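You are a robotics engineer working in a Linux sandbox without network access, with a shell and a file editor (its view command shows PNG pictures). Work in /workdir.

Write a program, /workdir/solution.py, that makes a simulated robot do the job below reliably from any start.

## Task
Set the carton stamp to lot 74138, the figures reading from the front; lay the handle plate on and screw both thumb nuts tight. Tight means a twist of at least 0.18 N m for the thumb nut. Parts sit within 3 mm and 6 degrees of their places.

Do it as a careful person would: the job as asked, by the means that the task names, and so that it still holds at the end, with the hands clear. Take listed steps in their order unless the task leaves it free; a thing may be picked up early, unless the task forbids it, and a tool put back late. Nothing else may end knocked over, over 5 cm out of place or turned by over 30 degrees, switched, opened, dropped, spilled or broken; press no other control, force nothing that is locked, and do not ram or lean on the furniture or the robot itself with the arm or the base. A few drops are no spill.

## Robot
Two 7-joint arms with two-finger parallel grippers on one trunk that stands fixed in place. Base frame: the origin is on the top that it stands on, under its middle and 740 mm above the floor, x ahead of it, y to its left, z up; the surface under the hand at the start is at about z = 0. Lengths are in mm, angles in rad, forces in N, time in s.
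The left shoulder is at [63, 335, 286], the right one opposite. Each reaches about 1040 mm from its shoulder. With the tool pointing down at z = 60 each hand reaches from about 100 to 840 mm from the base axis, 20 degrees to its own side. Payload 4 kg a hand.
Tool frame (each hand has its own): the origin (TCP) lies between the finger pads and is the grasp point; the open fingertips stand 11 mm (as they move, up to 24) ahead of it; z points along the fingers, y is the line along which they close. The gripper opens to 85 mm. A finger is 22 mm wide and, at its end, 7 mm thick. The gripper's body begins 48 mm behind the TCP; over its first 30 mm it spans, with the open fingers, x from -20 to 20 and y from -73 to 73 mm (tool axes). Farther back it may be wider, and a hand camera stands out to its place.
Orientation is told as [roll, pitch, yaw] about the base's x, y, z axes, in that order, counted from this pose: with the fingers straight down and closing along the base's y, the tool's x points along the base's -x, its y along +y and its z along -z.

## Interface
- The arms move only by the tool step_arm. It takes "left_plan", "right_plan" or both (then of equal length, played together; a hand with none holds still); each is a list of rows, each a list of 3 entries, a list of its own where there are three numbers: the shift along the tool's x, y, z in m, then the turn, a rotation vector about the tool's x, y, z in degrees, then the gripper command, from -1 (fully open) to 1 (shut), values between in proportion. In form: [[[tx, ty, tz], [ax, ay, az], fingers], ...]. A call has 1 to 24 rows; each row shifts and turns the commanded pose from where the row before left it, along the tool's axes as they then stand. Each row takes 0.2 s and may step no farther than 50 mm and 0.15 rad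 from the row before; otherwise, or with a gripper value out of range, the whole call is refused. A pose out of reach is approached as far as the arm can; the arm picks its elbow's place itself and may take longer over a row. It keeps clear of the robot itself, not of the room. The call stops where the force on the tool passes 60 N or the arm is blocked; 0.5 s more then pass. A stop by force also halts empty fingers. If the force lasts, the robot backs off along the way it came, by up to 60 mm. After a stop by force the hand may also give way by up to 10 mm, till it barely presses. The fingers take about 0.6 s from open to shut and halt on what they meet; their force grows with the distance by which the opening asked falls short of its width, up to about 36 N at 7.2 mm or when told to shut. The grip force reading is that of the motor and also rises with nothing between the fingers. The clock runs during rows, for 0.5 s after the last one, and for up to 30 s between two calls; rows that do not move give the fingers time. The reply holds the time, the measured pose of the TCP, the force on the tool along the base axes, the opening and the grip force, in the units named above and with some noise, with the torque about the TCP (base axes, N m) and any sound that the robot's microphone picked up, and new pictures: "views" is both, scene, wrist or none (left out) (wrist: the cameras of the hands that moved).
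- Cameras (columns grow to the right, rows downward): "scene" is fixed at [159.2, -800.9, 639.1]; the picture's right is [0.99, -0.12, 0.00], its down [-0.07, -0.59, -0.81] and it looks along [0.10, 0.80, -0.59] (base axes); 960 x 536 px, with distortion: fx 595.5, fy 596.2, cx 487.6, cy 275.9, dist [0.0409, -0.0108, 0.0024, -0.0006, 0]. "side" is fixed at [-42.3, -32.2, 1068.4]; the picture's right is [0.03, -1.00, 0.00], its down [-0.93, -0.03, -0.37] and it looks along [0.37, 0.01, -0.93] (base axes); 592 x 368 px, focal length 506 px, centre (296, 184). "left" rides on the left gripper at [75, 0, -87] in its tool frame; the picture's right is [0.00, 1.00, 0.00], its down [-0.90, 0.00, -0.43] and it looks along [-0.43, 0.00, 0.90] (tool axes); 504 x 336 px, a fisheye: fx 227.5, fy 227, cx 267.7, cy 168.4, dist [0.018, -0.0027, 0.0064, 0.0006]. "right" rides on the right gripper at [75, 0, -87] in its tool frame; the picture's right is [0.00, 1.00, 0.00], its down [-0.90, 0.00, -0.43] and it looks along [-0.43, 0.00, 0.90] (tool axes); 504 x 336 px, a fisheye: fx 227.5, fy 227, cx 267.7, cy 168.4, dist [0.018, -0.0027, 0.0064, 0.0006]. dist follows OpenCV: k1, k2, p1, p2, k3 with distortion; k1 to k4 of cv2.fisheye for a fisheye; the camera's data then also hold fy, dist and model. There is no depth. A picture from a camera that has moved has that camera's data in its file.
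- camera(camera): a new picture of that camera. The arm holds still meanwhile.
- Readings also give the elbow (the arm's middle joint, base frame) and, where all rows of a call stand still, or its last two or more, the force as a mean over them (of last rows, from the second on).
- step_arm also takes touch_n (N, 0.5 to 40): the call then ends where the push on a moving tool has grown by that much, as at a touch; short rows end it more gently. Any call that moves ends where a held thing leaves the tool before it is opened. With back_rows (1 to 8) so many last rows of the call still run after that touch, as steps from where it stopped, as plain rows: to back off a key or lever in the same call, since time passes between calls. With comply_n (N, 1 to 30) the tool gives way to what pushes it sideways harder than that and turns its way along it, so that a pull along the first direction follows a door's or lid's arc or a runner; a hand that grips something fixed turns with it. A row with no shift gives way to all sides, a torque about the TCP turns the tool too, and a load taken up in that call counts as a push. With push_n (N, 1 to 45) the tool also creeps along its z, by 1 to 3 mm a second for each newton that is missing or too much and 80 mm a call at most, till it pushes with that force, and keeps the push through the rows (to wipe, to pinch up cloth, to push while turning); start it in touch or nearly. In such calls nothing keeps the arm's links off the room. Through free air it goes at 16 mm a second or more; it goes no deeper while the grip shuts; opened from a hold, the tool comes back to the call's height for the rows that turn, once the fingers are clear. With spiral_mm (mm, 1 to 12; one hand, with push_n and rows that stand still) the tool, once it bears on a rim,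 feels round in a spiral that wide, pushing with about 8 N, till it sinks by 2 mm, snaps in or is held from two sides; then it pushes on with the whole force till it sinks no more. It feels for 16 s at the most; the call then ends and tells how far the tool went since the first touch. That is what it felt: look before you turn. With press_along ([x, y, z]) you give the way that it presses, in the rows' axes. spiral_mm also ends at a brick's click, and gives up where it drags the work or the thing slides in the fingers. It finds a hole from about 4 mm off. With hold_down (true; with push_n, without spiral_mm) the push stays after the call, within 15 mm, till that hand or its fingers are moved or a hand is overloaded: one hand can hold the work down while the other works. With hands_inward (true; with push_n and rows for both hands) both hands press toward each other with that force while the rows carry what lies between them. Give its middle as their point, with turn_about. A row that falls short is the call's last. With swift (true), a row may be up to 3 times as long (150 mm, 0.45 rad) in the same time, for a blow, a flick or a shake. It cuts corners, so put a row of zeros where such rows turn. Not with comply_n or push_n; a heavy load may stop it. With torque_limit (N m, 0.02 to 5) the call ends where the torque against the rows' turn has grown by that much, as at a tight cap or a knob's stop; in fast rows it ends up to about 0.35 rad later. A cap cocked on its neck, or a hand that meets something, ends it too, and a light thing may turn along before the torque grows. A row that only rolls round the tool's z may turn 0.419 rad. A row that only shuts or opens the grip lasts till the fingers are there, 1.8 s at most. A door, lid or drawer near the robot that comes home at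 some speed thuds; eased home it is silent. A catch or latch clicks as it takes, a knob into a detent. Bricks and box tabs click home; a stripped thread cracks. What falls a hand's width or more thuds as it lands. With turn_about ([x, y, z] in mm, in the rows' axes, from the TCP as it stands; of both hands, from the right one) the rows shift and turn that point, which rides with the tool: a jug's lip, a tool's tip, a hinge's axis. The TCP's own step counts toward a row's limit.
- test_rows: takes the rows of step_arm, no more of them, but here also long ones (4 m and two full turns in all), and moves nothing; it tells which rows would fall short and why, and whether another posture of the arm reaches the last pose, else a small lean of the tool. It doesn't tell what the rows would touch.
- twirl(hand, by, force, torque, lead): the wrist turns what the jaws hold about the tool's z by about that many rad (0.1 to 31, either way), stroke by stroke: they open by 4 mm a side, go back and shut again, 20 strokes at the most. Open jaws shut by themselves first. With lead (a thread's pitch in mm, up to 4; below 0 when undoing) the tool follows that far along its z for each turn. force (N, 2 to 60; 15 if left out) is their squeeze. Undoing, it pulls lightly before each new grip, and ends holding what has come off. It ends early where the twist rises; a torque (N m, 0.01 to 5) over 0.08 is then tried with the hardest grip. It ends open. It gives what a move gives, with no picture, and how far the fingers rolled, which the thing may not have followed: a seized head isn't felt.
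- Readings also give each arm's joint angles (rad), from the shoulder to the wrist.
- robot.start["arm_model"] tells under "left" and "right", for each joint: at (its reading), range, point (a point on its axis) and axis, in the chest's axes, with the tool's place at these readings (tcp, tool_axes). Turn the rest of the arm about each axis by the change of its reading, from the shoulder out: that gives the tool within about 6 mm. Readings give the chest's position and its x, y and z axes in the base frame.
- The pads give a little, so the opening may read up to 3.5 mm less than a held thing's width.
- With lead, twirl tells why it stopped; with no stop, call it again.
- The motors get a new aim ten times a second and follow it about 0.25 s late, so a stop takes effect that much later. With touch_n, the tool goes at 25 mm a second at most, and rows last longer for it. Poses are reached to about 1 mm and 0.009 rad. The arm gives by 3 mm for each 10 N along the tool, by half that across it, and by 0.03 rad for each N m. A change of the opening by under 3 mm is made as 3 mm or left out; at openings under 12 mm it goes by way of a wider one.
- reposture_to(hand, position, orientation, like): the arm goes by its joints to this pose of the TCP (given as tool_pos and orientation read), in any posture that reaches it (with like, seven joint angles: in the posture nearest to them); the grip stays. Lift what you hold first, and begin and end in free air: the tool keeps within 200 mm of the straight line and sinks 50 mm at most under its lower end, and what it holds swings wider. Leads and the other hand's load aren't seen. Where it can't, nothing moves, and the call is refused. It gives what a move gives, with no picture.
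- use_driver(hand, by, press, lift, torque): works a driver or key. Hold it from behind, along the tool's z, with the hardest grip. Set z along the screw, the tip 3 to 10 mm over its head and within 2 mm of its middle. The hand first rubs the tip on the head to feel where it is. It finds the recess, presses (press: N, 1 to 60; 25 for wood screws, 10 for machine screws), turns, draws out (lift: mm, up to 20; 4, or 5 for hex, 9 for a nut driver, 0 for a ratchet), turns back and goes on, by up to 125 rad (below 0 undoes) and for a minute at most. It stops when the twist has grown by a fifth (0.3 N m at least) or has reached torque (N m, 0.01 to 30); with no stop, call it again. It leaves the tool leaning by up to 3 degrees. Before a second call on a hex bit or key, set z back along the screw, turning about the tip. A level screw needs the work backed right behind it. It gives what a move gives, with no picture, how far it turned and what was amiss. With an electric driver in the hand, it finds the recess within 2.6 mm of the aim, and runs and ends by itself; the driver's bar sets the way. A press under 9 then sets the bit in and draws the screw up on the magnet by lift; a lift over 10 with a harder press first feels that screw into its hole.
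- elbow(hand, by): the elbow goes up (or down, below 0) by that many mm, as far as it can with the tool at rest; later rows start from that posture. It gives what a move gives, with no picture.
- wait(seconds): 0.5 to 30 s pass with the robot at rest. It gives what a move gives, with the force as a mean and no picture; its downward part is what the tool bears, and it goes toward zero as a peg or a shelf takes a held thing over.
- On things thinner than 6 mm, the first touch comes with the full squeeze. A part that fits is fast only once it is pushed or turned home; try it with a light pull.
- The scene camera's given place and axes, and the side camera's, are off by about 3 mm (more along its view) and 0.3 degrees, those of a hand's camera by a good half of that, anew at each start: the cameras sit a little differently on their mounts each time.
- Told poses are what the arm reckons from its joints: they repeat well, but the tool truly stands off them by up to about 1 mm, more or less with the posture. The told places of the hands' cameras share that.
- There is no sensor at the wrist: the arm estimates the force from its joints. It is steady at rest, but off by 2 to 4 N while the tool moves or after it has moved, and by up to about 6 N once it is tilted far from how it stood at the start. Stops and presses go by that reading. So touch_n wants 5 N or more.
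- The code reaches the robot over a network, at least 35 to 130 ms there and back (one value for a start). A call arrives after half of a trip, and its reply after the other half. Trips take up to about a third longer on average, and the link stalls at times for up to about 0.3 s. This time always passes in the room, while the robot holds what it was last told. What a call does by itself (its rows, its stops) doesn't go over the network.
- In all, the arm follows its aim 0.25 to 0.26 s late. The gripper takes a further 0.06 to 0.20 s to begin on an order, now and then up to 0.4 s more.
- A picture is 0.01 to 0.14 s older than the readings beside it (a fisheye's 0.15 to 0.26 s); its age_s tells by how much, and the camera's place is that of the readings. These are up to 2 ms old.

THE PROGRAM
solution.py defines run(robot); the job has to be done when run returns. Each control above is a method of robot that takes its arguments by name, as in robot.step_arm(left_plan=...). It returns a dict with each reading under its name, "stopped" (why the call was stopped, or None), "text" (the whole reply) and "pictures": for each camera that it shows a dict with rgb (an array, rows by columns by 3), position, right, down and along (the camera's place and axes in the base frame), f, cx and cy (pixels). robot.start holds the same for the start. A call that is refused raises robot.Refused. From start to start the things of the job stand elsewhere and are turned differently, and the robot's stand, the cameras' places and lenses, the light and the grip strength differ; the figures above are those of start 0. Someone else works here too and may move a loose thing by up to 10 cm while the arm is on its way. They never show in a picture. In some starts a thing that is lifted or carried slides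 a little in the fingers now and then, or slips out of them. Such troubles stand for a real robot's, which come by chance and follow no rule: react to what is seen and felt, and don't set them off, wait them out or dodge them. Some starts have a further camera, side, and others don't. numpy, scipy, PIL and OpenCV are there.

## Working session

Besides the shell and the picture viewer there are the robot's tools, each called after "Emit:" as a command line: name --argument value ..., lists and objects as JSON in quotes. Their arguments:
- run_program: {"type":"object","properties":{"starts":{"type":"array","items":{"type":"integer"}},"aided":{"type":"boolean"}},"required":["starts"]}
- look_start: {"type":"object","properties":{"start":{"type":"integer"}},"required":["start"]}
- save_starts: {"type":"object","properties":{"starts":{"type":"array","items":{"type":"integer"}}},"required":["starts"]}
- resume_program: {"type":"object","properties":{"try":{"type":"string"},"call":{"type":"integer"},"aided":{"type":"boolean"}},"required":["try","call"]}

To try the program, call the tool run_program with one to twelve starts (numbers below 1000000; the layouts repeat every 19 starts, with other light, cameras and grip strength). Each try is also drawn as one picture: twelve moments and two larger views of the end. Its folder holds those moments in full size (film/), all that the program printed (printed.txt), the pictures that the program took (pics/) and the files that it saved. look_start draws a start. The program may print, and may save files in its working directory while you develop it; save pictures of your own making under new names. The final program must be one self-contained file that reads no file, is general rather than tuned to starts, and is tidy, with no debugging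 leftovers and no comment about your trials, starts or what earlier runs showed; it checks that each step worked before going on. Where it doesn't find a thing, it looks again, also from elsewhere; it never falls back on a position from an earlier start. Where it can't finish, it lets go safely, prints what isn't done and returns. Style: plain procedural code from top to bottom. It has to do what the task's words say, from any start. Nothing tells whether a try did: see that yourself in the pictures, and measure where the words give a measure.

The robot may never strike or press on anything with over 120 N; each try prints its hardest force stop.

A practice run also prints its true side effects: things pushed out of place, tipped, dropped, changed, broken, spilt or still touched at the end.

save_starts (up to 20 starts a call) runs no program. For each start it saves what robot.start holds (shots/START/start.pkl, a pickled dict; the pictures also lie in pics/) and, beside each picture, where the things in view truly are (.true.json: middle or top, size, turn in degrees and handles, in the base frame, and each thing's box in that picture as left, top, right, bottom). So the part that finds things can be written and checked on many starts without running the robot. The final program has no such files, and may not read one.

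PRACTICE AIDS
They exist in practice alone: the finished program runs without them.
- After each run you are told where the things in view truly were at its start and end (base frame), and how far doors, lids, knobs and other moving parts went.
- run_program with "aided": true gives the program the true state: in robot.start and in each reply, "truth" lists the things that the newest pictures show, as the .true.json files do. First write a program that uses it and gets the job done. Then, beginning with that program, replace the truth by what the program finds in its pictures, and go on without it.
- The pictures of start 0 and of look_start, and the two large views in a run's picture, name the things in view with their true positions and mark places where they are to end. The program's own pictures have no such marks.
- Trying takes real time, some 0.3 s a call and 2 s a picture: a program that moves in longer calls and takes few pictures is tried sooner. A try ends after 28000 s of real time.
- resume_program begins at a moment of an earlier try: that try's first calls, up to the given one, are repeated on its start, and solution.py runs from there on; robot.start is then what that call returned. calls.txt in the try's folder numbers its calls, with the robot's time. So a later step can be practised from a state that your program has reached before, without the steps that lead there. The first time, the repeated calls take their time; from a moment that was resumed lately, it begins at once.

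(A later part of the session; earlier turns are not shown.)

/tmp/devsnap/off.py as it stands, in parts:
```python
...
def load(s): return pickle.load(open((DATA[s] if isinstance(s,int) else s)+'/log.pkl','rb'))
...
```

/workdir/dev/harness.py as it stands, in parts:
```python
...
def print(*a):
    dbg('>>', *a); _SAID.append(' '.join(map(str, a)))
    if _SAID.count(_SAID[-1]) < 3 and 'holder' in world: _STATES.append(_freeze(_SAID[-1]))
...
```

```bash
cd /workdir && python - <<'E'
import json
d=json.load(open('start0/pics/000_scene.true.json')) if __import__('os').path.exists('start0/pics/000_scene.true.json') else None
if d is None:
    import glob
    f=sorted(glob.glob('shots/0/pics/*.true.json'))
    print(f); d=json.load(open(f[0]))
print(json.dumps(d)[:5000])
E
```

```text
['shots/0/pics/000_left.true.json', 'shots/0/pics/000_right.true.json', 'shots/0/pics/000_scene.true.json', 'shots/0/pics/000_side.true.json']
{"time_s": 0.0, "things": [{"name": "figure seven type", "centre": [452.0, 289.0, 10.0], "size": [20.0, 26.0, 39.0], "yaw": 23.0, "tilt": 90, "foot_top_z": [0.0, 20.0], "box": [217, 56, 244, 86]}, {"name": "figure four type", "centre": [372.0, 218.0, 31.0], "size": [20.0, 26.0, 39.0], "yaw": -78.0, "tilt": 0, "foot_top_z": [11.0, 50.0], "box": [161, 6, 191, 32]}, {"name": "figure one type", "centre": [310.0, 402.0, 13.0], "size": [20.0, 26.0, 39.0], "yaw": 21.0, "tilt": 90, "foot_top_z": [0.0, 26.0], "box": [292, -35, 326, -9]}, {"name": "figure three type", "centre": [217.0, 259.0, 10.0], "size": [20.0, 26.0, 39.0], "yaw": 177.0, "tilt": 90, "foot_top_z": [0.0, 20.0], "box": [195, -83, 225, -54]}, {"name": "figure eight type", "centre": [314.0, 154.0, 31.0], "size": [20.0, 26.0, 39.0], "yaw": -78.0, "tilt": 0, "foot_top_z": [11.0, 50.0], "box": [119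, -25, 156, 7]}, {"name": "handle plate", "centre": [275.0, -249.0, 43.0], "size": [192.0, 32.0, 64.0], "yaw": 172.0, "tilt": 11, "foot_top_z": [0.0, 86.0]}, {"name": "thumb nut", "centre": [279.0, -382.0, 11.0], "size": [28.0, 28.0, 15.0], "yaw": -65.0, "tilt": 42, "foot_top_z": [-7.0, 29.0]}, {"name": "thumb nut", "centre": [396.0, -166.0, 12.0], "size": [28.0, 28.0, 15.0], "yaw": -125.0, "tilt": 46, "foot_top_z": [-7.0, 30.0], "box": [22, 67, 39, 88]}, {"name": "stamp leaflet", "centre": [575.0, -35.0, 133.0], "size": [420.0, 193.0, 265.0], "yaw": -85.0, "tilt": 0, "foot_top_z": [0.0, 265.0], "box": [4, 79, 193, 313]}, {"name": "figure zero type", "centre": [352.0, 316.0, 31.0], "size": [20.0, 26.0, 39.0], "yaw": -78.0, "tilt": 0, "foot_top_z": [11.0, 50.0], "box": [235, -14, 256, 10]}, {"name": "type holder", "centre": [348.0, -20.0, 41.0], "size": [192.0, 36.0, 57.0], "yaw": -90.0, "tilt": 0, "foot_top_z": [12.0, 69.0], "box": [15, 11, 110, 69]}, {"name": "setting cradle", "centre": [348.0, -20.0, 12.0], "size": [236.0, 96.0, 23.0], "yaw": -90.0, "tilt": 0, "foot_top_z": [0.0, 23.0], "box": [14, -14, 139, 85]}, {"name": "figure two type", "centre": [383.0, 169.0, 31.0], "size": [20.0, 26.0, 39.0], "yaw": -78.0, "tilt": 0, "foot_top_z": [11.0, 50.0], "box": [131, 18, 162, 46]}, {"name": "type rack", "centre": [333.0, 235.0, 11.0], "size": [210.0, 130.0, 22.0], "yaw": -78.0, "tilt": 0, "foot_top_z": [0.0, 22.0], "box": [114, -55, 272, 64]}, {"name": "stamp parts board", "centre": [342.0, -274.0, 9.0], "size": [210.0, 150.0, 18.0], "yaw": -95.0, "tilt": 0, "foot_top_z": [0.0, 18.0], "box": [6, 8, 57, 100]}, {"name": "figure five type", "centre": [293.0, 252.0, 31.0], "size": [20.0, 26.0, 39.0], "yaw": -78.0, "tilt": 0, "foot_top_z": [11.0, 50.0], "box": [184, -48, 215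, -20]}]}
```

```bash
cd /workdir && python - <<'E'
from PIL import Image
import glob
fs=sorted(glob.glob('runs/029_start2010/pics/*.png'))
sel=fs[-6:]
sel2=sorted(glob.glob('runs/029_start2006/pics/*.png'))[-6:]
ims=[Image.open(f).convert('RGB') for f in sel[-3:]+sel2[-3:]]
W=Image.new('RGB',(504*3,336*2))
for i,im in enumerate(ims): W.paste(im,(504*(i%3),336*(i//3)))
W.save('/tmp/last.png'); print(sel,sel2)
E
```

```text
['runs/029_start2010/pics/695_left.png', 'runs/029_start2010/pics/699_left.png', 'runs/029_start2010/pics/704_left.png', 'runs/029_start2010/pics/719_left.png', 'runs/029_start2010/pics/723_left.png', 'runs/029_start2010/pics/727_left.png'] ['runs/029_start2006/pics/632_left.png', 'runs/029_start2006/pics/647_left.png', 'runs/029_start2006/pics/651_left.png', 'runs/029_start2006/pics/656_left.png', 'runs/029_start2006/pics/671_left.png', 'runs/029_start2006/pics/675_left.png']
```

View /tmp/last.png

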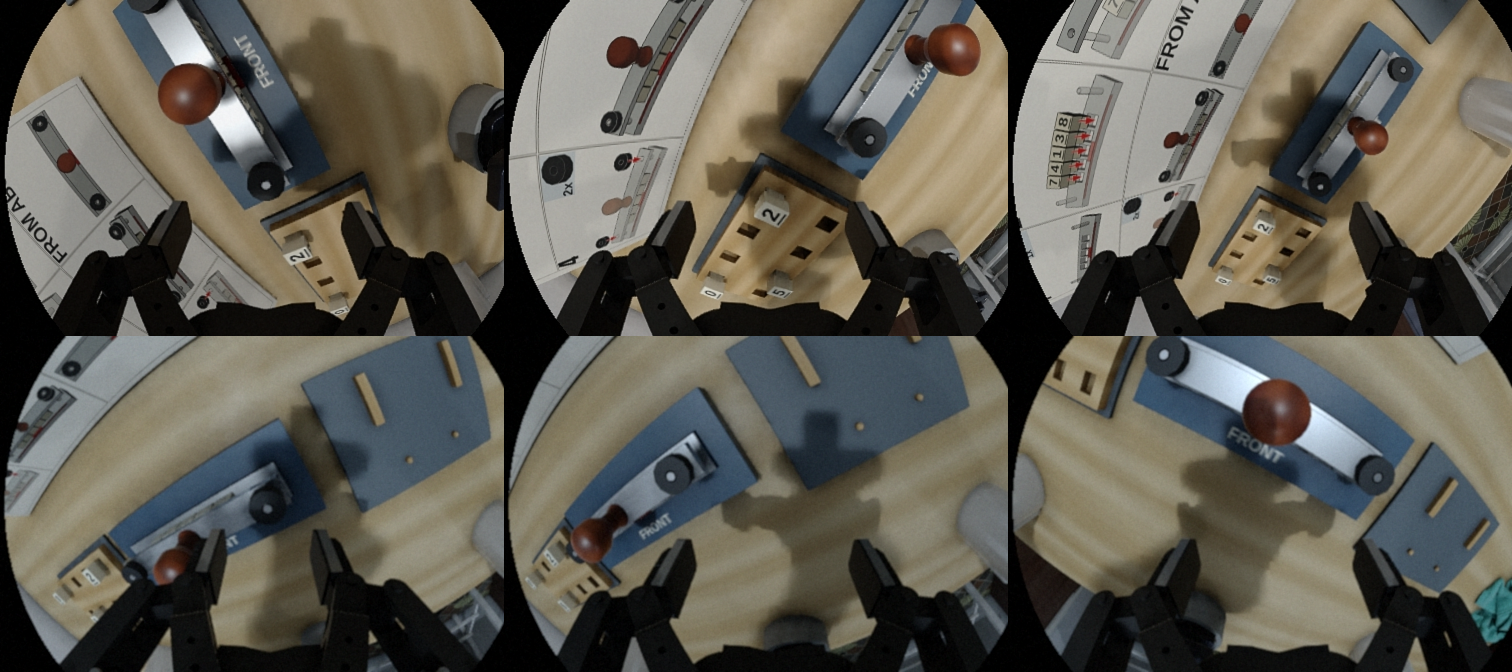

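Emit:
run_program --starts '[2012,2013,2014,2015,2016,2017]' --aided false

```text
start 2012: the program ran to its end; ended at 1102 s after 561 calls; force stops 0; side effects: none; picture: runs/030_start2012/film.png
truly, at the start (base frame, mm): figure seven type middle [373.0, 319.0, 31.0], turned -95.0 degrees; figure four type middle [443.0, 274.0, 10.0], turned 147.0 degrees; figure one type middle [308.0, 376.0, 31.0], turned -95.0 degrees; figure three type middle [299.0, 276.0, 31.0], turned -95.0 degrees; figure eight type middle [294.0, 226.0, 31.0], turned -95.0 degrees; handle plate middle [392.0, -307.0, 50.0], turned -91.0 degrees; thumb nut middle [348.0, -168.0, 16.0], turned -95.0 degrees; thumb nut middle [414.0, -163.0, 16.0], turned 162.0 degrees; figure zero type middle [378.0, 369.0, 31.0], turned -95.0 degrees; figure five type middle [303.0, 326.0, 31.0], turned -95.0 degrees; type rack middle [336.0, 298.0, 11.0], turned -95.0 degrees; type holder middle [348.0, 30.0, 41.0], turned -90.0 degrees; setting cradle middle [348.0, 30.0, 12.0], turned -90.0 degrees; figure two type middle [364.0, 220.0, 31.0], turned -95.0 degrees; stamp leaflet middle [573.0, 137.0, 133.0], turned -86.0 degrees; stamp parts board middle [341.0, -261.0, 9.0], turned -93.0 degrees
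truly, at the end (base frame, mm): figure seven type middle [348.0, 72.0, 27.0], turned -90.0 degrees; figure four type middle [348.0, 50.0, 27.0], turned -90.0 degrees; figure one type middle [348.0, 30.0, 27.0], turned -90.0 degrees; figure three type middle [348.0, 9.0, 26.0], turned -90.0 degrees; figure eight type middle [348.0, -12.0, 26.0], turned -90.0 degrees; handle plate middle [348.0, 30.0, 78.0], turned -89.0 degrees; thumb nut middle [348.0, 110.0, 62.0], turned -78.0 degrees; thumb nut middle [349.0, -50.0, 61.0], turned 106.0 degrees
The stamp is set to lot 74138, with the plate on and both nuts tight.

start 2013: the program ran to its end; ended at 1340 s after 724 calls; force stops 0; side effects: none; picture: runs/030_start2013/film.png
truly, at the start (base frame, mm): figure seven type middle [320.0, 207.0, 31.0], turned -89.0 degrees; figure four type middle [149.0, 241.0, 10.0], turned 168.0 degrees; figure one type middle [266.0, 354.0, 10.0], turned 73.0 degrees; figure three type middle [251.0, 156.0, 31.0], turned -89.0 degrees; figure eight type middle [252.0, 106.0, 31.0], turned -89.0 degrees; handle plate middle [324.0, -415.0, 50.0], turned 79.0 degrees; thumb nut middle [267.0, -316.0, 16.0], turned -156.0 degrees; thumb nut middle [201.0, -409.0, 8.0], turned -177.0 degrees; stamp leaflet middle [532.0, -7.0, 133.0], turned -101.0 degrees; type holder middle [298.0, -70.0, 41.0], turned -90.0 degrees; setting cradle middle [298.0, -70.0, 12.0], turned -90.0 degrees; figure two type middle [322.0, 107.0, 31.0], turned -89.0 degrees; figure zero type middle [319.0, 257.0, 31.0], turned -89.0 degrees; figure five type middle [250.0, 206.0, 31.0], turned -89.0 degrees; type rack middle [285.0, 181.0, 11.0], turned -89.0 degrees; stamp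 parts board middle [303.0, -373.0, 9.0], turned -97.0 degrees
truly, at the end (base frame, mm): figure seven type middle [298.0, -27.0, 27.0], turned -90.0 degrees; figure four type middle [298.0, -48.0, 27.0], turned -90.0 degrees; figure one type middle [298.0, -70.0, 27.0], turned -90.0 degrees; figure three type middle [298.0, -90.0, 26.0], turned -90.0 degrees; figure eight type middle [298.0, -111.0, 26.0], turned -90.0 degrees; handle plate middle [298.0, -69.0, 78.0], turned 90.0 degrees; thumb nut middle [299.0, 11.0, 62.0], turned -153.0 degrees; thumb nut middle [297.0, -149.0, 61.0], turned -173.0 degrees
the right hand did not get where it was sent (stopped in row 8 (right hand): the held thing left the tool; the commanded pose is now the measured one)
The stamp is set to lot 74138, with the plate on and both nuts tight.

start 2014: the program ran to its end; ended at 1454 s after 1022 calls; force stops 0; side effects: none; picture: runs/030_start2014/film.png
truly, at the start (base frame, mm): figure seven type middle [453.0, 288.0, 10.0], turned 23.0 degrees; figure four type middle [372.0, 218.0, 31.0], turned -78.0 degrees; figure one type middle [310.0, 402.0, 13.0], turned 21.0 degrees; figure three type middle [217.0, 259.0, 10.0], turned 177.0 degrees; figure eight type middle [314.0, 154.0, 31.0], turned -78.0 degrees; handle plate middle [275.0, -249.0, 43.0], turned 172.0 degrees; thumb nut middle [279.0, -382.0, 11.0], turned -65.0 degrees; thumb nut middle [396.0, -166.0, 12.0], turned -125.0 degrees; stamp leaflet middle [575.0, -35.0, 133.0], turned -85.0 degrees; figure zero type middle [352.0, 316.0, 31.0], turned -78.0 degrees; figure five type middle [294.0, 252.0, 31.0], turned -78.0 degrees; figure two type middle [383.0, 169.0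, 31.0], turned -78.0 degrees; type holder middle [348.0, -20.0, 41.0], turned -90.0 degrees; type rack middle [333.0, 235.0, 11.0], turned -78.0 degrees; setting cradle middle [348.0, -20.0, 12.0], turned -90.0 degrees; stamp parts board middle [342.0, -274.0, 9.0], turned -95.0 degrees
truly, at the end (base frame, mm): figure seven type middle [348.0, 21.0, 27.0], turned -90.0 degrees; figure four type middle [348.0, 0.0, 27.0], turned -90.0 degrees; figure one type middle [348.0, -21.0, 27.0], turned -90.0 degrees; figure three type middle [348.0, -42.0, 27.0], turned -90.0 degrees; figure eight type middle [348.0, -62.0, 27.0], turned -90.0 degrees; handle plate middle [348.0, -21.0, 78.0], turned 90.0 degrees; thumb nut middle [223.0, -451.0, 8.0], turned 50.0 degrees; thumb nut middle [348.0, 59.0, 63.0], turned -87.0 degrees
the right hand did not get where it was sent (stopped in row 3 (right hand): the held thing left the tool; the commanded pose is now the measured one)
Not done: screw the thumb nuts on; tighten the thumb nuts

start 2015: the program ran to its end; ended at 1384 s after 738 calls; force stops 0; side effects: none; picture: runs/030_start2015/film.png
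truly, at the start (base frame, mm): figure seven type middle [332.0, 325.0, 10.0], turned 65.0 degrees; figure four type middle [318.0, 160.0, 31.0], turned -90.0 degrees; figure one type middle [134.0, 154.0, 20.0], turned -100.0 degrees; figure three type middle [374.0, 178.0, 10.0], turned 129.0 degrees; figure eight type middle [248.0, 110.0, 31.0], turned -90.0 degrees; handle plate middle [252.0, -410.0, 40.0], turned 161.0 degrees; thumb nut middle [361.0, -306.0, 16.0], turned 115.0 degrees; thumb nut middle [226.0, -278.0, 16.0], turned -74.0 degrees; stamp leaflet middle [509.0, -137.0, 133.0], turned -89.0 degrees; type holder middle [298.0, -70.0, 41.0], turned -90.0 degrees; figure zero type middle [318.0, 260.0, 31.0], turned -90.0 degrees; setting cradle middle [298.0, -70.0, 12.0], turned -90.0 degrees; figure two type middle [318.0, 110.0, 31.0], turned -90.0 degrees; figure five type middle [248.0, 210.0, 31.0], turned -90.0 degrees; type rack middle [283.0, 185.0, 11.0], turned -90.0 degrees; stamp parts board middle [292.0, -323.0, 9.0], turned -102.0 degrees
truly, at the end (base frame, mm): figure seven type middle [299.0, -29.0, 26.0], turned -90.0 degrees; figure four type middle [298.0, -50.0, 26.0], turned -90.0 degrees; figure one type middle [298.0, -71.0, 26.0], turned -91.0 degrees; figure three type middle [298.0, -92.0, 26.0], turned -91.0 degrees; figure eight type middle [297.0, -113.0, 26.0], turned -91.0 degrees; handle plate middle [298.0, -71.0, 78.0], turned 89.0 degrees; thumb nut middle [298.0, -151.0, 61.0], turned 120.0 degrees; thumb nut middle [299.0, 9.0, 61.0], turned -169.0 degrees
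the type is no longer where it was
The stamp is set to lot 74138, with the plate on and both nuts tight.

start 2016: the program ran to its end; ended at 1630 s after 748 calls; force stops 0; side effects: none; picture: runs/030_start2016/film.png
truly, at the start (base frame, mm): figure seven type middle [268.0, 260.0, 31.0], turned -90.0 degrees; figure four type middle [268.0, 210.0, 31.0], turned -90.0 degrees; figure one type middle [201.0, 430.0, 20.0], turned -11.0 degrees; figure three type middle [198.0, 210.0, 31.0], turned -90.0 degrees; figure eight type middle [297.0, 111.0, 10.0], turned 0.0 degrees; handle plate middle [230.0, -191.0, 23.0], turned -16.0 degrees; thumb nut middle [275.0, -178.0, 16.0], turned -87.0 degrees; thumb nut middle [251.0, -388.0, 11.0], turned -126.0 degrees; stamp leaflet middle [486.0, 85.0, 133.0], turned -91.0 degrees; type holder middle [248.0, -20.0, 41.0], turned -90.0 degrees; figure two type middle [268.0, 160.0, 31.0], turned -90.0 degrees; setting cradle middle [248.0, -20.0, 12.0], turned -90.0 degrees; figure zero type middle [268.0, 310.0, 31.0], turned -90.0 degrees; type rack middle [233.0, 235.0, 11.0], turned -90.0 degrees; figure five type middle [198.0, 260.0, 31.0], turned -90.0 degrees; stamp parts board middle [266.0, -276.0, 9.0], turned -97.0 degrees
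truly, at the end (base frame, mm): figure seven type middle [248.0, 23.0, 26.0], turned -90.0 degrees; figure four type middle [248.0, 2.0, 26.0], turned -90.0 degrees; figure one type middle [247.0, -19.0, 26.0], turned -90.0 degrees; figure three type middle [247.0, -40.0, 26.0], turned -90.0 degrees; figure eight type middle [248.0, -61.0, 26.0], turned -90.0 degrees; handle plate middle [247.0, -19.0, 78.0], turned 90.0 degrees; thumb nut middle [248.0, -99.0, 61.0], turned -106.0 degrees; thumb nut middle [248.0, 61.0, 61.0], turned 145.0 degrees
the nut is no longer where it was
The stamp is set to lot 74138, with the plate on and both nuts tight.

start 2017: the program ran to its end; ended at 1311 s after 657 calls; force stops 0; side effects: none; picture: runs/030_start2017/film.png
truly, at the start (base frame, mm): figure seven type middle [303.0, 338.0, 10.0], turned 102.0 degrees; figure four type middle [205.0, 263.0, 20.0], turned 173.0 degrees; figure one type middle [374.0, 75.0, 10.0], turned -127.0 degrees; figure three type middle [248.0, 160.0, 31.0], turned -90.0 degrees; figure eight type middle [248.0, 110.0, 31.0], turned -90.0 degrees; handle plate middle [335.0, -351.0, 50.0], turned -96.0 degrees; thumb nut middle [226.0, -261.0, 11.0], turned -35.0 degrees; thumb nut middle [228.0, -433.0, 16.0], turned -98.0 degrees; figure zero type middle [318.0, 260.0, 31.0], turned -90.0 degrees; stamp leaflet middle [509.0, -99.0, 133.0], turned -87.0 degrees; figure five type middle [248.0, 210.0, 31.0], turned -90.0 degrees; figure two type middle [318.0, 110.0, 31.0], turned -90.0 degrees; type holder middle [298.0, -70.0, 41.0], turned -90.0 degrees; type rack middle [283.0, 185.0, 11.0], turned -90.0 degrees; setting cradle middle [298.0,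 -70.0, 12.0], turned -90.0 degrees; stamp parts board middle [300.0, -347.0, 9.0], turned -96.0 degrees
truly, at the end (base frame, mm): figure seven type middle [298.0, -28.0, 26.0], turned -91.0 degrees; figure four type middle [298.0, -49.0, 26.0], turned -90.0 degrees; figure one type middle [298.0, -70.0, 26.0], turned -90.0 degrees; figure three type middle [298.0, -91.0, 26.0], turned -90.0 degrees; figure eight type middle [297.0, -112.0, 26.0], turned -90.0 degrees; handle plate middle [298.0, -70.0, 78.0], turned -90.0 degrees; thumb nut middle [298.0, 10.0, 61.0], turned -74.0 degrees; thumb nut middle [297.0, -150.0, 61.0], turned -95.0 degrees
the right hand did not get where it was sent (stopped in row 6 (right hand): the held thing left the tool; the commanded pose is now the measured one)
The stamp is set to lot 74138, with the plate on and both nuts tight.
```

View /workdir/runs/030_start2014/film.png

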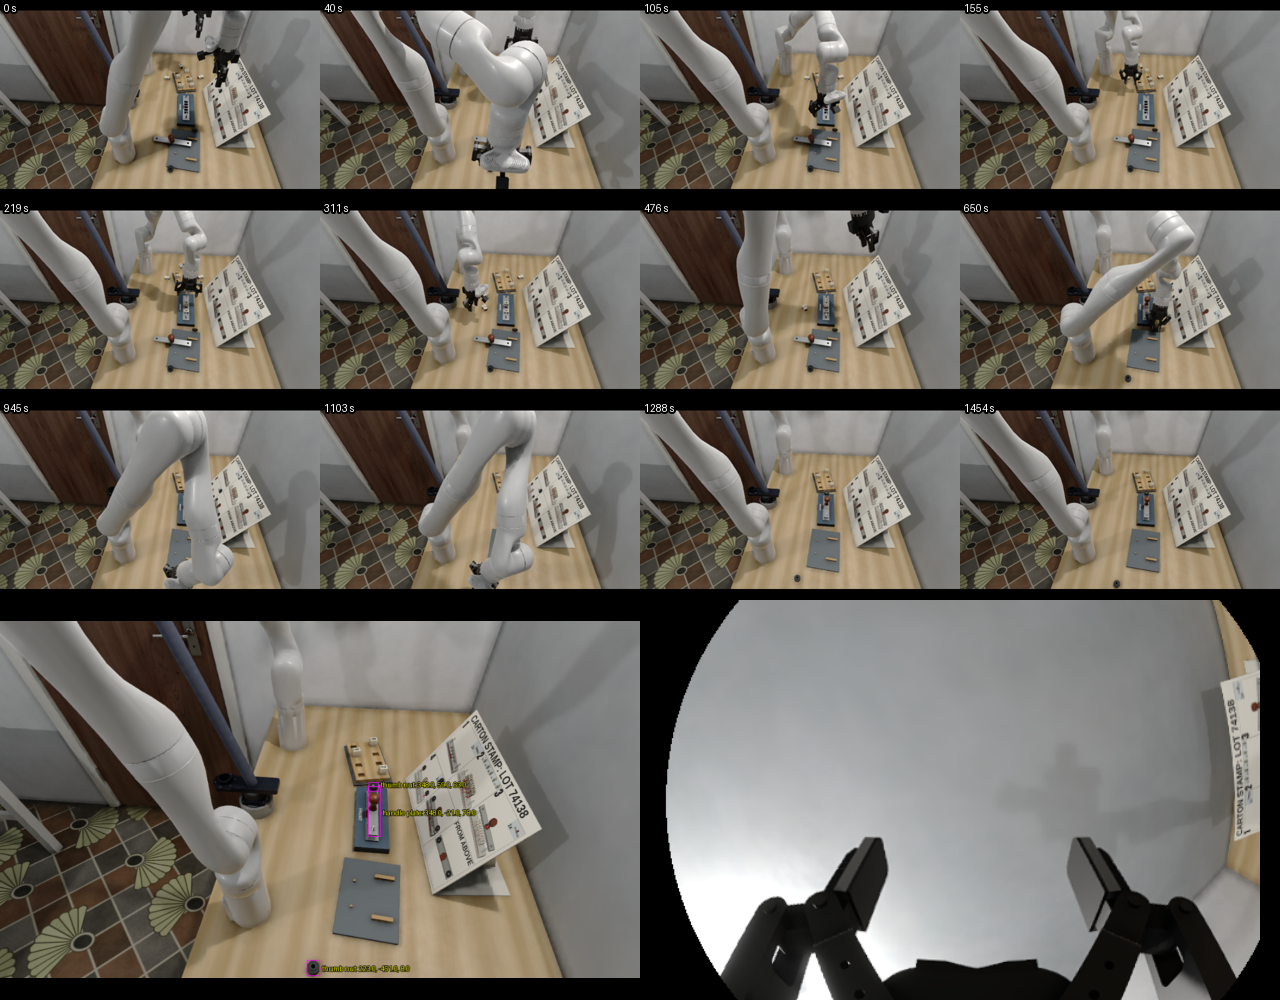

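```bash
cd /workdir && cp solution.py final_v2.py && rm -rf dev_old10 && cp -r dev dev_old10 && ls runs/030_start2014 && wc -l runs/030_start2014/calls.txt && grep -n -i "left the tool\|twirl" runs/030_start2014/calls.txt | cut -c1-220 | head -30; sed -n 1,8p runs/030_start2014/calls.txt | cut -c1-250
```

```text
calls.txt
film
film.png
pics
printed.txt
solution.py
1022 runs/030_start2014/calls.txt
554:554 777.4 s twirl
556:556 850.0 s twirl
1 0.4 s test_rows
2 5.8 s step_arm
3 8.9 s step_arm
4 10.0 s wait
5 10.1 s camera
6 10.2 s test_rows
7 11.7 s step_arm
8 12.8 s wait
```

```bash
cd /workdir && cat dev/p5_seek.py
```

```text
# ---------------------------------------------------------------- finding the things

COUNTS = dict(plate=1, nut=2, type=8)
SURVEY_HEIGHT = 330


def forget(thing):
    world["things"] = [other for other in world["things"] if other is not thing]


def is_known(thing):
    return among(thing, world["things"])


def things_of(kind):
    return [thing for thing in world["things"] if thing["kind"] == kind]


def overview(hand, places, yaw):
    """Views from high above those of the places that the hand can get to."""
    views = []
    for x, y in places:
        tool = pose(about(Z, yaw) @ DOWN, (x, y, SURVEY_HEIGHT))
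        if hand_clearance(tool[None], FULL_GAP, obstacles(hand))[0] < 15:
            continue
        for _, _, joints in best_paths(hand, tool[None, None], [0], [FULL_GAP]):
            try:
                go(hand, tool[None], joints, FULL_GAP)
                views.append(snap(hand))
            except Trouble as trouble:
                print(trouble)
    return views


def survey_anew():
    """Views of the whole table, from other places each time."""
    number = state["surveys"] = state["surveys"] + 1
    views, stagger = [], 45 * (number % 3)
    for hand in sorted(HANDS, key=resting):
        side = 1 if hand == "left" else -1
        rest(OTHER[hand])
        places = [(380 - 110 * ((i + number) % 2), side * (stagger + 130 * i - 40)) for i in range(5)]
        views += overview(hand, places, side * np.pi / 2 * (1 if number % 2 else -1))
    return [painted(view) for view in views]


def survey():
    """Look over the table with both hands, learn the cameras' colours and mounts, and map the furniture."""
    start, views = state["robot"].start, []
    reach = max(tool_of("left")[1, 3], state["left"]["arm"]["points"][0, 1]) + 100
    world["tall"] = [box(np.eye(4), (0, reach + 50, 500), (3000, 100, 3000))]  # until the walls have been seen
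    firsts = {hand: view_of(hand, start["pictures"][hand], tool_of(hand), gap_of(hand)) for hand in HANDS}
    for hand, places, yaw in (("right", [(330, -110), (250, -240), (380, -370), (300, -500)], np.pi / 2),
                              ("left", [(330, 300), (250, 170), (380, 40)], -np.pi / 2)):
        if tool_of(hand)[2, 3] < SURVEY_HEIGHT - 20:
            move(hand, [lifted(state[hand]["aim"], SURVEY_HEIGHT)])
        own = overview(hand, places, yaw) + [firsts[hand]]
        state[hand]["table"] = table_colour(own)
        calibrate(hand, own)
        views += own
    for _ in range(4):
        try:
            map_furniture([painted(view) for view in views])
            return views
        except Trouble as trouble:
            print(trouble)
            views += survey_anew()
    raise Trouble("the stamp's cradle, rack, board and leaflet are not all found")


def screens_round(thing):
    """The boxes that may hide a part of a thing."""
    return [part for part in boxes_of([thing]) if box_distance(thing["frame"][:3, 3], *part) < 150]


def bears_out(view, thing, frame, least):
    """Whether a view shows at least that share of a thing's edges, and its paints, in that pose."""
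    shape = SHAPES[thing["kind"]]
    quality = align(shape, frame, [view], (2, 1.5), (1, 1, 1, 0.02, 0.02, 0.02), screens_round(thing))[1]
    paint = paint_score(shape, frame[None], [view])[0]
    dbg("    agree", thing["kind"], frame[:3, 3], round(np.degrees(lean(frame)), 1), np.array([quality, paint]))
    return quality + 0.1 * max(paint, 0) > least and paint > dict(type=-0.35, nut=0.1, plate=-0.3)[thing["kind"]]


def close_views(thing):
    """The newest few near views that show a thing, no two from the same direction."""
    place, chosen = middle(thing), []
    for view in reversed(world["views"]):
        sight = unit(view["camera"][:3, 3] - place)
        is_new = all(sight @ unit(other["camera"][:3, 3] - place) < 0.9 for other in chosen)
        if is_new and shows_well(view, place, thing["kind"], [thing]):
            chosen.append(view)
    return chosen[:3]


def is_upright(thing):
    return lean(thing["frame"]) < np.radians(50)


def agree_on(thing, views, least):
    """Note the pose and the figure of a thing if the views agree on one."""
    frame = locate(thing["kind"], middle(thing), views, [thing], [thing["frame"]])[0]
    if not all([bears_out(view, thing, frame, least) for view in views]):
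        return False
    others = [other for other in things_of(thing["kind"]) if other is not thing and other["views"]]
    if any(apart(other["frame"], frame)[0] < 11 for other in others):
        return False
    figure, frame = read_figure(frame, views) if thing["kind"] == "type" else (None, frame)
    thing.update(frame=frame, views=views, figure=figure)
    return True


def pin_down(thing):
    """Look at a thing from near by until the views agree on its pose and show its figure; False if they never agree."""
    kind, doubted, looks, thing["views"] = thing["kind"], thing.pop("doubted", []), [], []
    while True:
        views = close_views(thing)
        agreed = any(agree_on(thing, views[:count], 0.33 - 0.03 * len(looks)) for count in range(len(views), 1, -1))
        unread = kind == "type" and is_upright(thing) and not thing["figure"]
        if (agreed and not unread) or len(looks) > 3 + bool(thing["views"]):
            return bool(thing["views"])
        try:
            facing = thing["frame"][:3, 2] if agreed else None
            looks.append(look_at(middle(thing), LOOK_DISTANCE[kind], views + (doubted + looks)[-2:], facing, [thing]))
        except Trouble as trouble:
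            print(trouble)
            return bool(thing["views"])
        world["views"].append(looks[-1])


def distrust(thing):
    """Have a thing looked at afresh, from other directions than before."""
    thing.update(doubted=thing["views"], views=[])
    world["views"] = []


def seek_near(thing):
    """Find a thing again that has left its place for another near by; it is forgotten if it is not there."""
    place, world["views"] = middle(thing) * [1, 1, 0], []
    for _ in range(2):
        world["views"].append(look_at(place, 340, world["views"], but=[thing]))
    forget(thing)
    for other in sightings(thing["kind"], world["views"], 2, place):
        dbg("  near", other["frame"][:3, 3], other["score"])
        thing["frame"] = other["frame"]
        world["things"].append(thing)
        if other["score"] > 0.6 and pin_down(thing):
            return True
        forget(thing)
    return False


def examine(thing):
    """Pin a thing down where it was last seen, or else wherever it has got to near by; False if it is gone."""
    try:
        return (not thing.pop("lost", False) and pin_down(thing)) or seek_near(thing)
    except Trouble as trouble:
        print(trouble)
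        return False


def take_stock(views):
    """Find in the views the things that are not known, and examine them."""
    missing = {kind: count - len(things_of(kind)) for kind, count in COUNTS.items() if count > len(things_of(kind))}
    candidates = {}
    for kind, count in missing.items():
        candidates[kind] = sightings(kind, views, count + 2)
        world["things"] += candidates[kind][:count]
    for kind, count in missing.items():
        for thing in candidates[kind]:
            if not is_known(thing):
                if count == 0 or is_taken(middle(thing)):
                    continue
                world["things"].append(thing)
            count -= examine(thing)
            dbg("stock", kind, thing["frame"][:3, 3], round(np.degrees(lean(thing["frame"]))), thing["figure"], round(thing["score"], 2), bool(thing["views"]))
```

```bash
cd /workdir && cat dev/p7_job.py
```

```text
# ---------------------------------------------------------------- the steps of the job

ENTRY = dict(type=20.9, plate=23.0, nut=7.8)  # how far a thing sinks from the rim or the stud's tip to its seat
GUIDED = dict(type=14.0, plate=10.0, nut=3.5)  # from this height over its seat it slides home by itself
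SNUG, FIRM = 0.3, 0.45  # N m; well over the 0.18 that counts as tight, since the wrist's reading is only an estimate


def own_seats(thing):
    """The seats at which a thing may belong, in the holder's frame."""
    seats = SEATS[thing["kind"]]
    return seats[[figure == thing["figure"] for figure in LOT]] if thing["figure"] else seats


def is_identified(thing):
    return bool(thing["views"]) and (thing["kind"] != "type" or bool(thing["figure"]))


def sits_at(thing, seat):
    """Whether a thing has been seen in a seat; a nut may be anywhere on the thread."""
    local = inverse(world["holder"] @ seat) @ thing["frame"]
    depth = local[2, 3] + THREAD_LENGTH / 2 * (thing["kind"] == "nut")
    height, tilt = dict(type=(2.5, 0.1), plate=(2.5, 0.03), nut=(7, 0.2))[thing["kind"]]
    facing = dict(type=local[0, 0], plate=abs(local[0, 0]), nut=1)[thing["kind"]]
    in_place = np.hypot(*local[:2, 3]) < 6 and abs(depth) < height
    return is_identified(thing) and in_place and lean(local) < tilt and facing > 0.99


def seated(kind):
    return [thing for thing in things_of(kind) if any(sits_at(thing, seat) for seat in own_seats(thing))]


def all_seated(kind):
    return all(any(sits_at(thing, seat) for thing in seated(kind)) for seat in SEATS[kind])


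def free_seats(thing):
    """The poses in the holder's frame in which a thing can be put in now."""
    kind, seats = thing["kind"], own_seats(thing)
    for other in things_of(kind):
        if other is not thing:
            distance = np.linalg.norm((world["holder"] @ seats - other["frame"])[:, :2, 3], axis=1)
            seats = seats[distance > (14 if among(other, seated(kind)) else 32)]
    turns = dict(type=1, plate=2, nut=24)[kind]
    return (seats[:, None] @ pose(about(Z, 2 * np.pi * np.arange(turns) / turns))).reshape(-1, 4, 4)


def on_holder(thing):
    """Whether a thing is in the holder, or lies on it or close by it."""
    along, across, _ = np.abs(spot(inverse(world["holder"]), thing["frame"][:3, 3]))
    return along < 115 and across < 35


def loose(kind):
    """The things of a kind that may be needed and are not in their seats.

    First come those that are in the way on the holder, then those that are the likeliest to succeed."""
    things = [thing for thing in things_of(kind) if not among(thing, seated(kind))]
    if kind == "type":
        spares = [thing for thing in things if thing["figure"] and thing["figure"] not in LOT]
        racked = [thing for thing in things if apart(world["rack"] @ POCKETS, thing["frame"])[0].min() < 5]
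        unclear = [thing for thing in racked if not thing["figure"] and len(spares) < COUNTS["type"] - len(LOT)]
        things = [thing for thing in things if not among(thing, spares + unclear)]
    return sorted(things, key=lambda thing: (not on_holder(thing), thing["tries"] + 0.5 * (not is_upright(thing))))


def entries(thing):
    """The poses from which a thing can be lowered into a free seat."""
    return shift(0, 0, ENTRY[thing["kind"]] + 2) @ world["holder"] @ free_seats(thing)


def onward_cost(thing, frame, stands):
    """What the next move of a thing would cost if it stood in that pose: to its seat, or from lying to upright."""
    before, thing["frame"] = thing["frame"], frame
    goals = entries(thing) if is_upright(thing) else stands[lean(stands) < 0.1]
    choice = plan(thing, goals, np.zeros(len(goals)), is_upright(thing))
    thing["frame"] = before
    return choice["cost"] if choice else 30


def stand_anew(thing):
    """Stand a thing on a free part of the table, upright if one move can do that; False if no hand can take it."""
    stands, costs = free_stands(thing)
    distance, angle = apart(stands, thing["frame"])
    for stance in (lean(stands) < 0.1, lean(stands) > 0.1):
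        left, choices = stance & ((distance > 25) | (angle > 0.4)), []
        while len(choices) < 6 and all(onward > 7 for onward, _ in choices):
            choice = plan(thing, stands[left], costs[left], False)
            if not choice:
                break
            choices.append((onward_cost(thing, choice["goal"], stands), choice))
            away, turned = apart(stands, choice["goal"])
            left &= (away > 120) | (turned > 0.6)
        if choices:
            onward, choice = min(choices, key=lambda entry: entry[0] + entry[1]["cost"])
            dbg("staging", thing["kind"], choice["hand"], round(choice["cost"], 1), round(onward, 1), len(choices), choice["opening"], choice["width"], choice["goal"][:3, 3], np.degrees(lean(choice["goal"])).round(), np.degrees(np.pi - lean(choice["path"][[1, -1]])))
            take(thing, choice)
            stand_down(choice["hand"], choice["goal"])
            thing["tries"] += 0.3
            return True
    return False


def make_room(thing):
    """Move the nearest other loose part away from a thing that no hand can get at; False if there is none."""
    others = [other for kind in SEATS for other in loose(kind)
              if other is not thing and other["views"] and not on_holder(other)]
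    gaps = [min(box_distance(middle(thing), *part) for part in thing_boxes(other)) for other in others]
    return any(gaps[i] < 70 and stand_anew(others[i]) for i in np.argsort(gaps))


def refit_holder(view, held):
    """Place the holder with its types as this camera sees it now, so that the errors of camera and arm cancel."""
    types, slack = seated("type"), (2, 2, 0.1, 1e-3, 1e-3, 0.02)
    heads = [(carry(seat, TYPE_HEAD), "ivory") for thing in types for seat in own_seats(thing) if sits_at(thing, seat)]
    shape = dict(make_shape([(HOLDER_BAR, "steel")] + heads, SLOTS), print_above=1)
    screens = [part for thing in world["things"] + [held] if not among(thing, types) for part in thing_boxes(thing)]
    frame, quality = align(shape, world["holder"], [view], (4, 3, 2, 1.5, 1.5), slack, screens)
    dbg("  holder", frame[:3, 3], np.degrees(heading(frame[:3, 0])).round(2), round(quality, 2))
    frame[2, 3] = HOLDER_TOP
    if quality > 0.25:
        world["holder"] = frame
    elif held["kind"] != "nut":  # with a nut over a stud, the camera may face away from the holder
        world["moved"] = True
        raise Trouble("the holder is no longer where it was")


def map_anew():
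    """Find the furniture again; the things that were in the holder are taken to have gone with it."""
    before, fitted = world["holder"], [thing for kind in SEATS for thing in seated(kind)]
    map_furniture(survey_anew())
    world.update(moved=False, views=[])
    for thing in fitted:
        thing["frame"] = world["holder"] @ inverse(before) @ thing["frame"]


def insert(hand, seat):
    """Lower the held thing into its seat; where it meets the rim or a stud's tip, feel round for the way in."""
    thing = state[hand]["thing"]
    entry = ENTRY[thing["kind"]]

    def tool_at(rise):
        return shift(0, 0, rise) @ world["holder"] @ seat @ inverse(thing["held"])

    def is_in():
        dbg("  DEPTH", thing["kind"], tool_of(hand)[:3, 3] - tool_at(0)[:3, 3])
        return tool_of(hand)[2, 3] < tool_at(GUIDED[thing["kind"]])[2, 3]

    for _ in range(3):
        for rise in (12, 6):
            refit_holder(look_in_hand(hand), thing)
            move(hand, [steered(hand, tool_at(entry + rise))], 5, touch_n=10)
        move(hand, [steered(hand, tool_at(entry + 3))])
        follow(hand, [steered(hand, tool_at(-1))], 2, touch_n=6)
        if not is_in() and is_holding(hand, thing):
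            still = [[[0, 0, 0], [0, 0, 0], 1]] * 2
            note(hand, state["robot"].step_arm(**{hand + "_plan": still}, push_n=8, spiral_mm=3))
        if is_in() or not is_holding(hand, thing):
            return release(hand)
        move(hand, [shift(0, 0, 25) @ state[hand]["aim"]], 10)
    raise Trouble(f"the {thing['kind']} does not go into its seat")


def fit_in(thing):
    """Take a thing to its seat if a hand can do so with a hold from straight above; else bring it nearer to that."""
    seats, goals = free_seats(thing), entries(thing)
    choice = is_identified(thing) and plan(thing, goals, np.zeros(len(goals)), True)
    if choice:
        dbg("direct", thing["kind"], thing["figure"], choice["hand"], round(choice["cost"], 1), choice["opening"])
        take(thing, choice)
        insert(choice["hand"], seats[carry_to(choice["hand"], goals, np.zeros(len(goals)))])
        return
    tries = thing["tries"]
    if not ((tries < 3 and stand_anew(thing)) or make_room(thing) or (tries >= 1 and slide_clear(thing))):
        distrust(thing)
        raise Trouble(f"no hand can take the {thing['kind']} where it lies")


def fit_next(kind):
    """One step toward having the things of a kind in their seats; True once they are."""
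    if all_seated(kind):
        return True
    for thing in loose(kind):
        if thing["tries"] < 5:
            try:
                fit_in(thing)
            except Trouble:
                thing["tries"] += 1
                raise
            return False
    print(f"a {kind} is missing; looking over the table again")
    world["things"] = [thing for thing in world["things"] if thing["kind"] != kind] + seated(kind)
    world["views"] = []
    take_stock(survey_anew())
    return False


def twirl(hand, nut, angle, twist):
    """Turn the nut that is between the fingers by that angle at most; True if it came to hold about that twist."""
    lead = THREAD_PITCH if angle > 0 else -THREAD_PITCH
    reply = note(hand, state["robot"].twirl(hand=hand, by=angle, torque=twist, lead=lead))
    sunk = lead * abs(reply.get("fingers rolled", 0)) / (2 * np.pi)
    nut["frame"] = lifted(shift(0, 0, -sunk) @ nut["frame"], NUT_SEAT)
    stopped = reply["stopped"] or ""
    told = re.search(r"about ([\d.]+) N m", stopped)
    if told:
        return float(told[1]) > 0.8 * twist
    if stopped and "torque asked" not in stopped:
        raise Trouble(f"the nut did not turn on its stud as it should ({stopped})")
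    return bool(stopped)


def wind(nut, angles, twist, times=1):
    """Turn a nut on its stud by the angles (below 0 undoes it); True as soon as it has held the twist so many times."""
    choice = plan(nut, nut["frame"] @ pose(about(Z, np.arange(24) * np.pi / 12)), np.zeros(24), True)
    nut["tries"] += 0.2
    if not choice:
        distrust(nut)
        raise Trouble("no hand can get at the nut on its stud")
    hand, over = choice["hand"], (reach_round(nut, choice) - nut["frame"])[:3, 3]
    for i, angle in enumerate(angles):
        if i:
            move(hand, [steered(hand, pose(tool_of(hand)[:3, :3], nut["frame"][:3, 3] + over))])
        times -= twirl(hand, nut, angle, twist)
        if not times:
            break
    release(hand)
    examine(nut)
    if not among(nut, seated("nut")):
        raise Trouble("the nut is not seen on its stud")
    return not times


def turns_for(travel):
    """The angles, none too long for one twirl, that take a nut so far down its thread."""
    angle = 2 * np.pi * float(travel) / THREAD_PITCH
    count = int(np.ceil(abs(angle) / 20))
    return [angle / count] * count


def start_nuts():
    """One step toward having both nuts run down to just over the plate, which one alone would lever up."""
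    for nut in seated("nut"):
        rise = nut["frame"][2, 3] - NUT_SEAT
        dbg("nut rise", rise)
        if rise > 2.8:
            wind(nut, turns_for(THREAD_LENGTH - 0.45 if rise > THREAD_LENGTH - 2 else rise - 1.3), SNUG)
            return False
    return fit_next("nut")


def tighten_nuts():
    """Tighten the nuts in turn; True if both hold the twist and the plate lies flat, else its low end is eased."""
    if not start_nuts():
        return False
    high, low = sorted(seated("nut"), key=lambda nut: -nut["frame"][2, 3])
    for twist, times in ((SNUG, 1), (FIRM, 3)):  # a nut gives a little further at each of the first twists
        if not all(wind(nut, [18] * (times + 5), twist, times) for nut in (high, low)):
            return False
    if not things_of("plate"):
        take_stock(survey_anew())
    for plate in things_of("plate"):
        if not examine(plate):
            return False
        along = plate["frame"][:3, 0]
        slope = along[2] * np.sign(along @ (high["frame"] - low["frame"])[:3, 3])
        dbg("plate slope", np.degrees(slope), plate["frame"][:3, 3])
        if abs(slope) > 0.02:
            lever = STUD_SPAN - 2.5 * SLOT_PITCH
            wind(low if slope > 0 else high, turns_for(-lever * abs(slope) - 0.3), 2 * FIRM)
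            return False
    return bool(seated("plate"))


def clear_hands():
    for hand in HANDS:
        rest(hand)
    return True


def keep_at(step, tries):
    """Repeat a step until its part of the job is done; before each, free the hands and look at what has moved."""
    for _ in range(tries):
        try:
            for hand in HANDS:
                let_go(hand)
            if world["moved"]:
                map_anew()
            for thing in [thing for thing in world["things"] if not thing["views"]]:
                examine(thing)
            if step():
                return True
        except (Trouble, state["robot"].Refused) as trouble:
            print(trouble)
    return False


def run(robot):
    begin(robot)
    steps = [(f"set the types to {LOT}", lambda: fit_next("type"), 60),
             ("lay the handle plate on", lambda: fit_next("plate"), 20),
             ("screw the thumb nuts on", start_nuts, 30),
             ("tighten the thumb nuts", tighten_nuts, 8)]
    try:
        take_stock(survey())
        if len(world["things"]) < sum(COUNTS.values()):
            take_stock(survey_anew())
        while steps and keep_at(*steps[0][1:]):
            steps.pop(0)
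    except (Trouble, robot.Refused) as trouble:
        print(trouble)
    keep_at(clear_hands, 3)
    if steps:
        print("Not done: " + "; ".join(name for name, _, _ in steps))
    else:
        print(f"The stamp is set to lot {LOT}, with the plate on and both nuts tight.")
```

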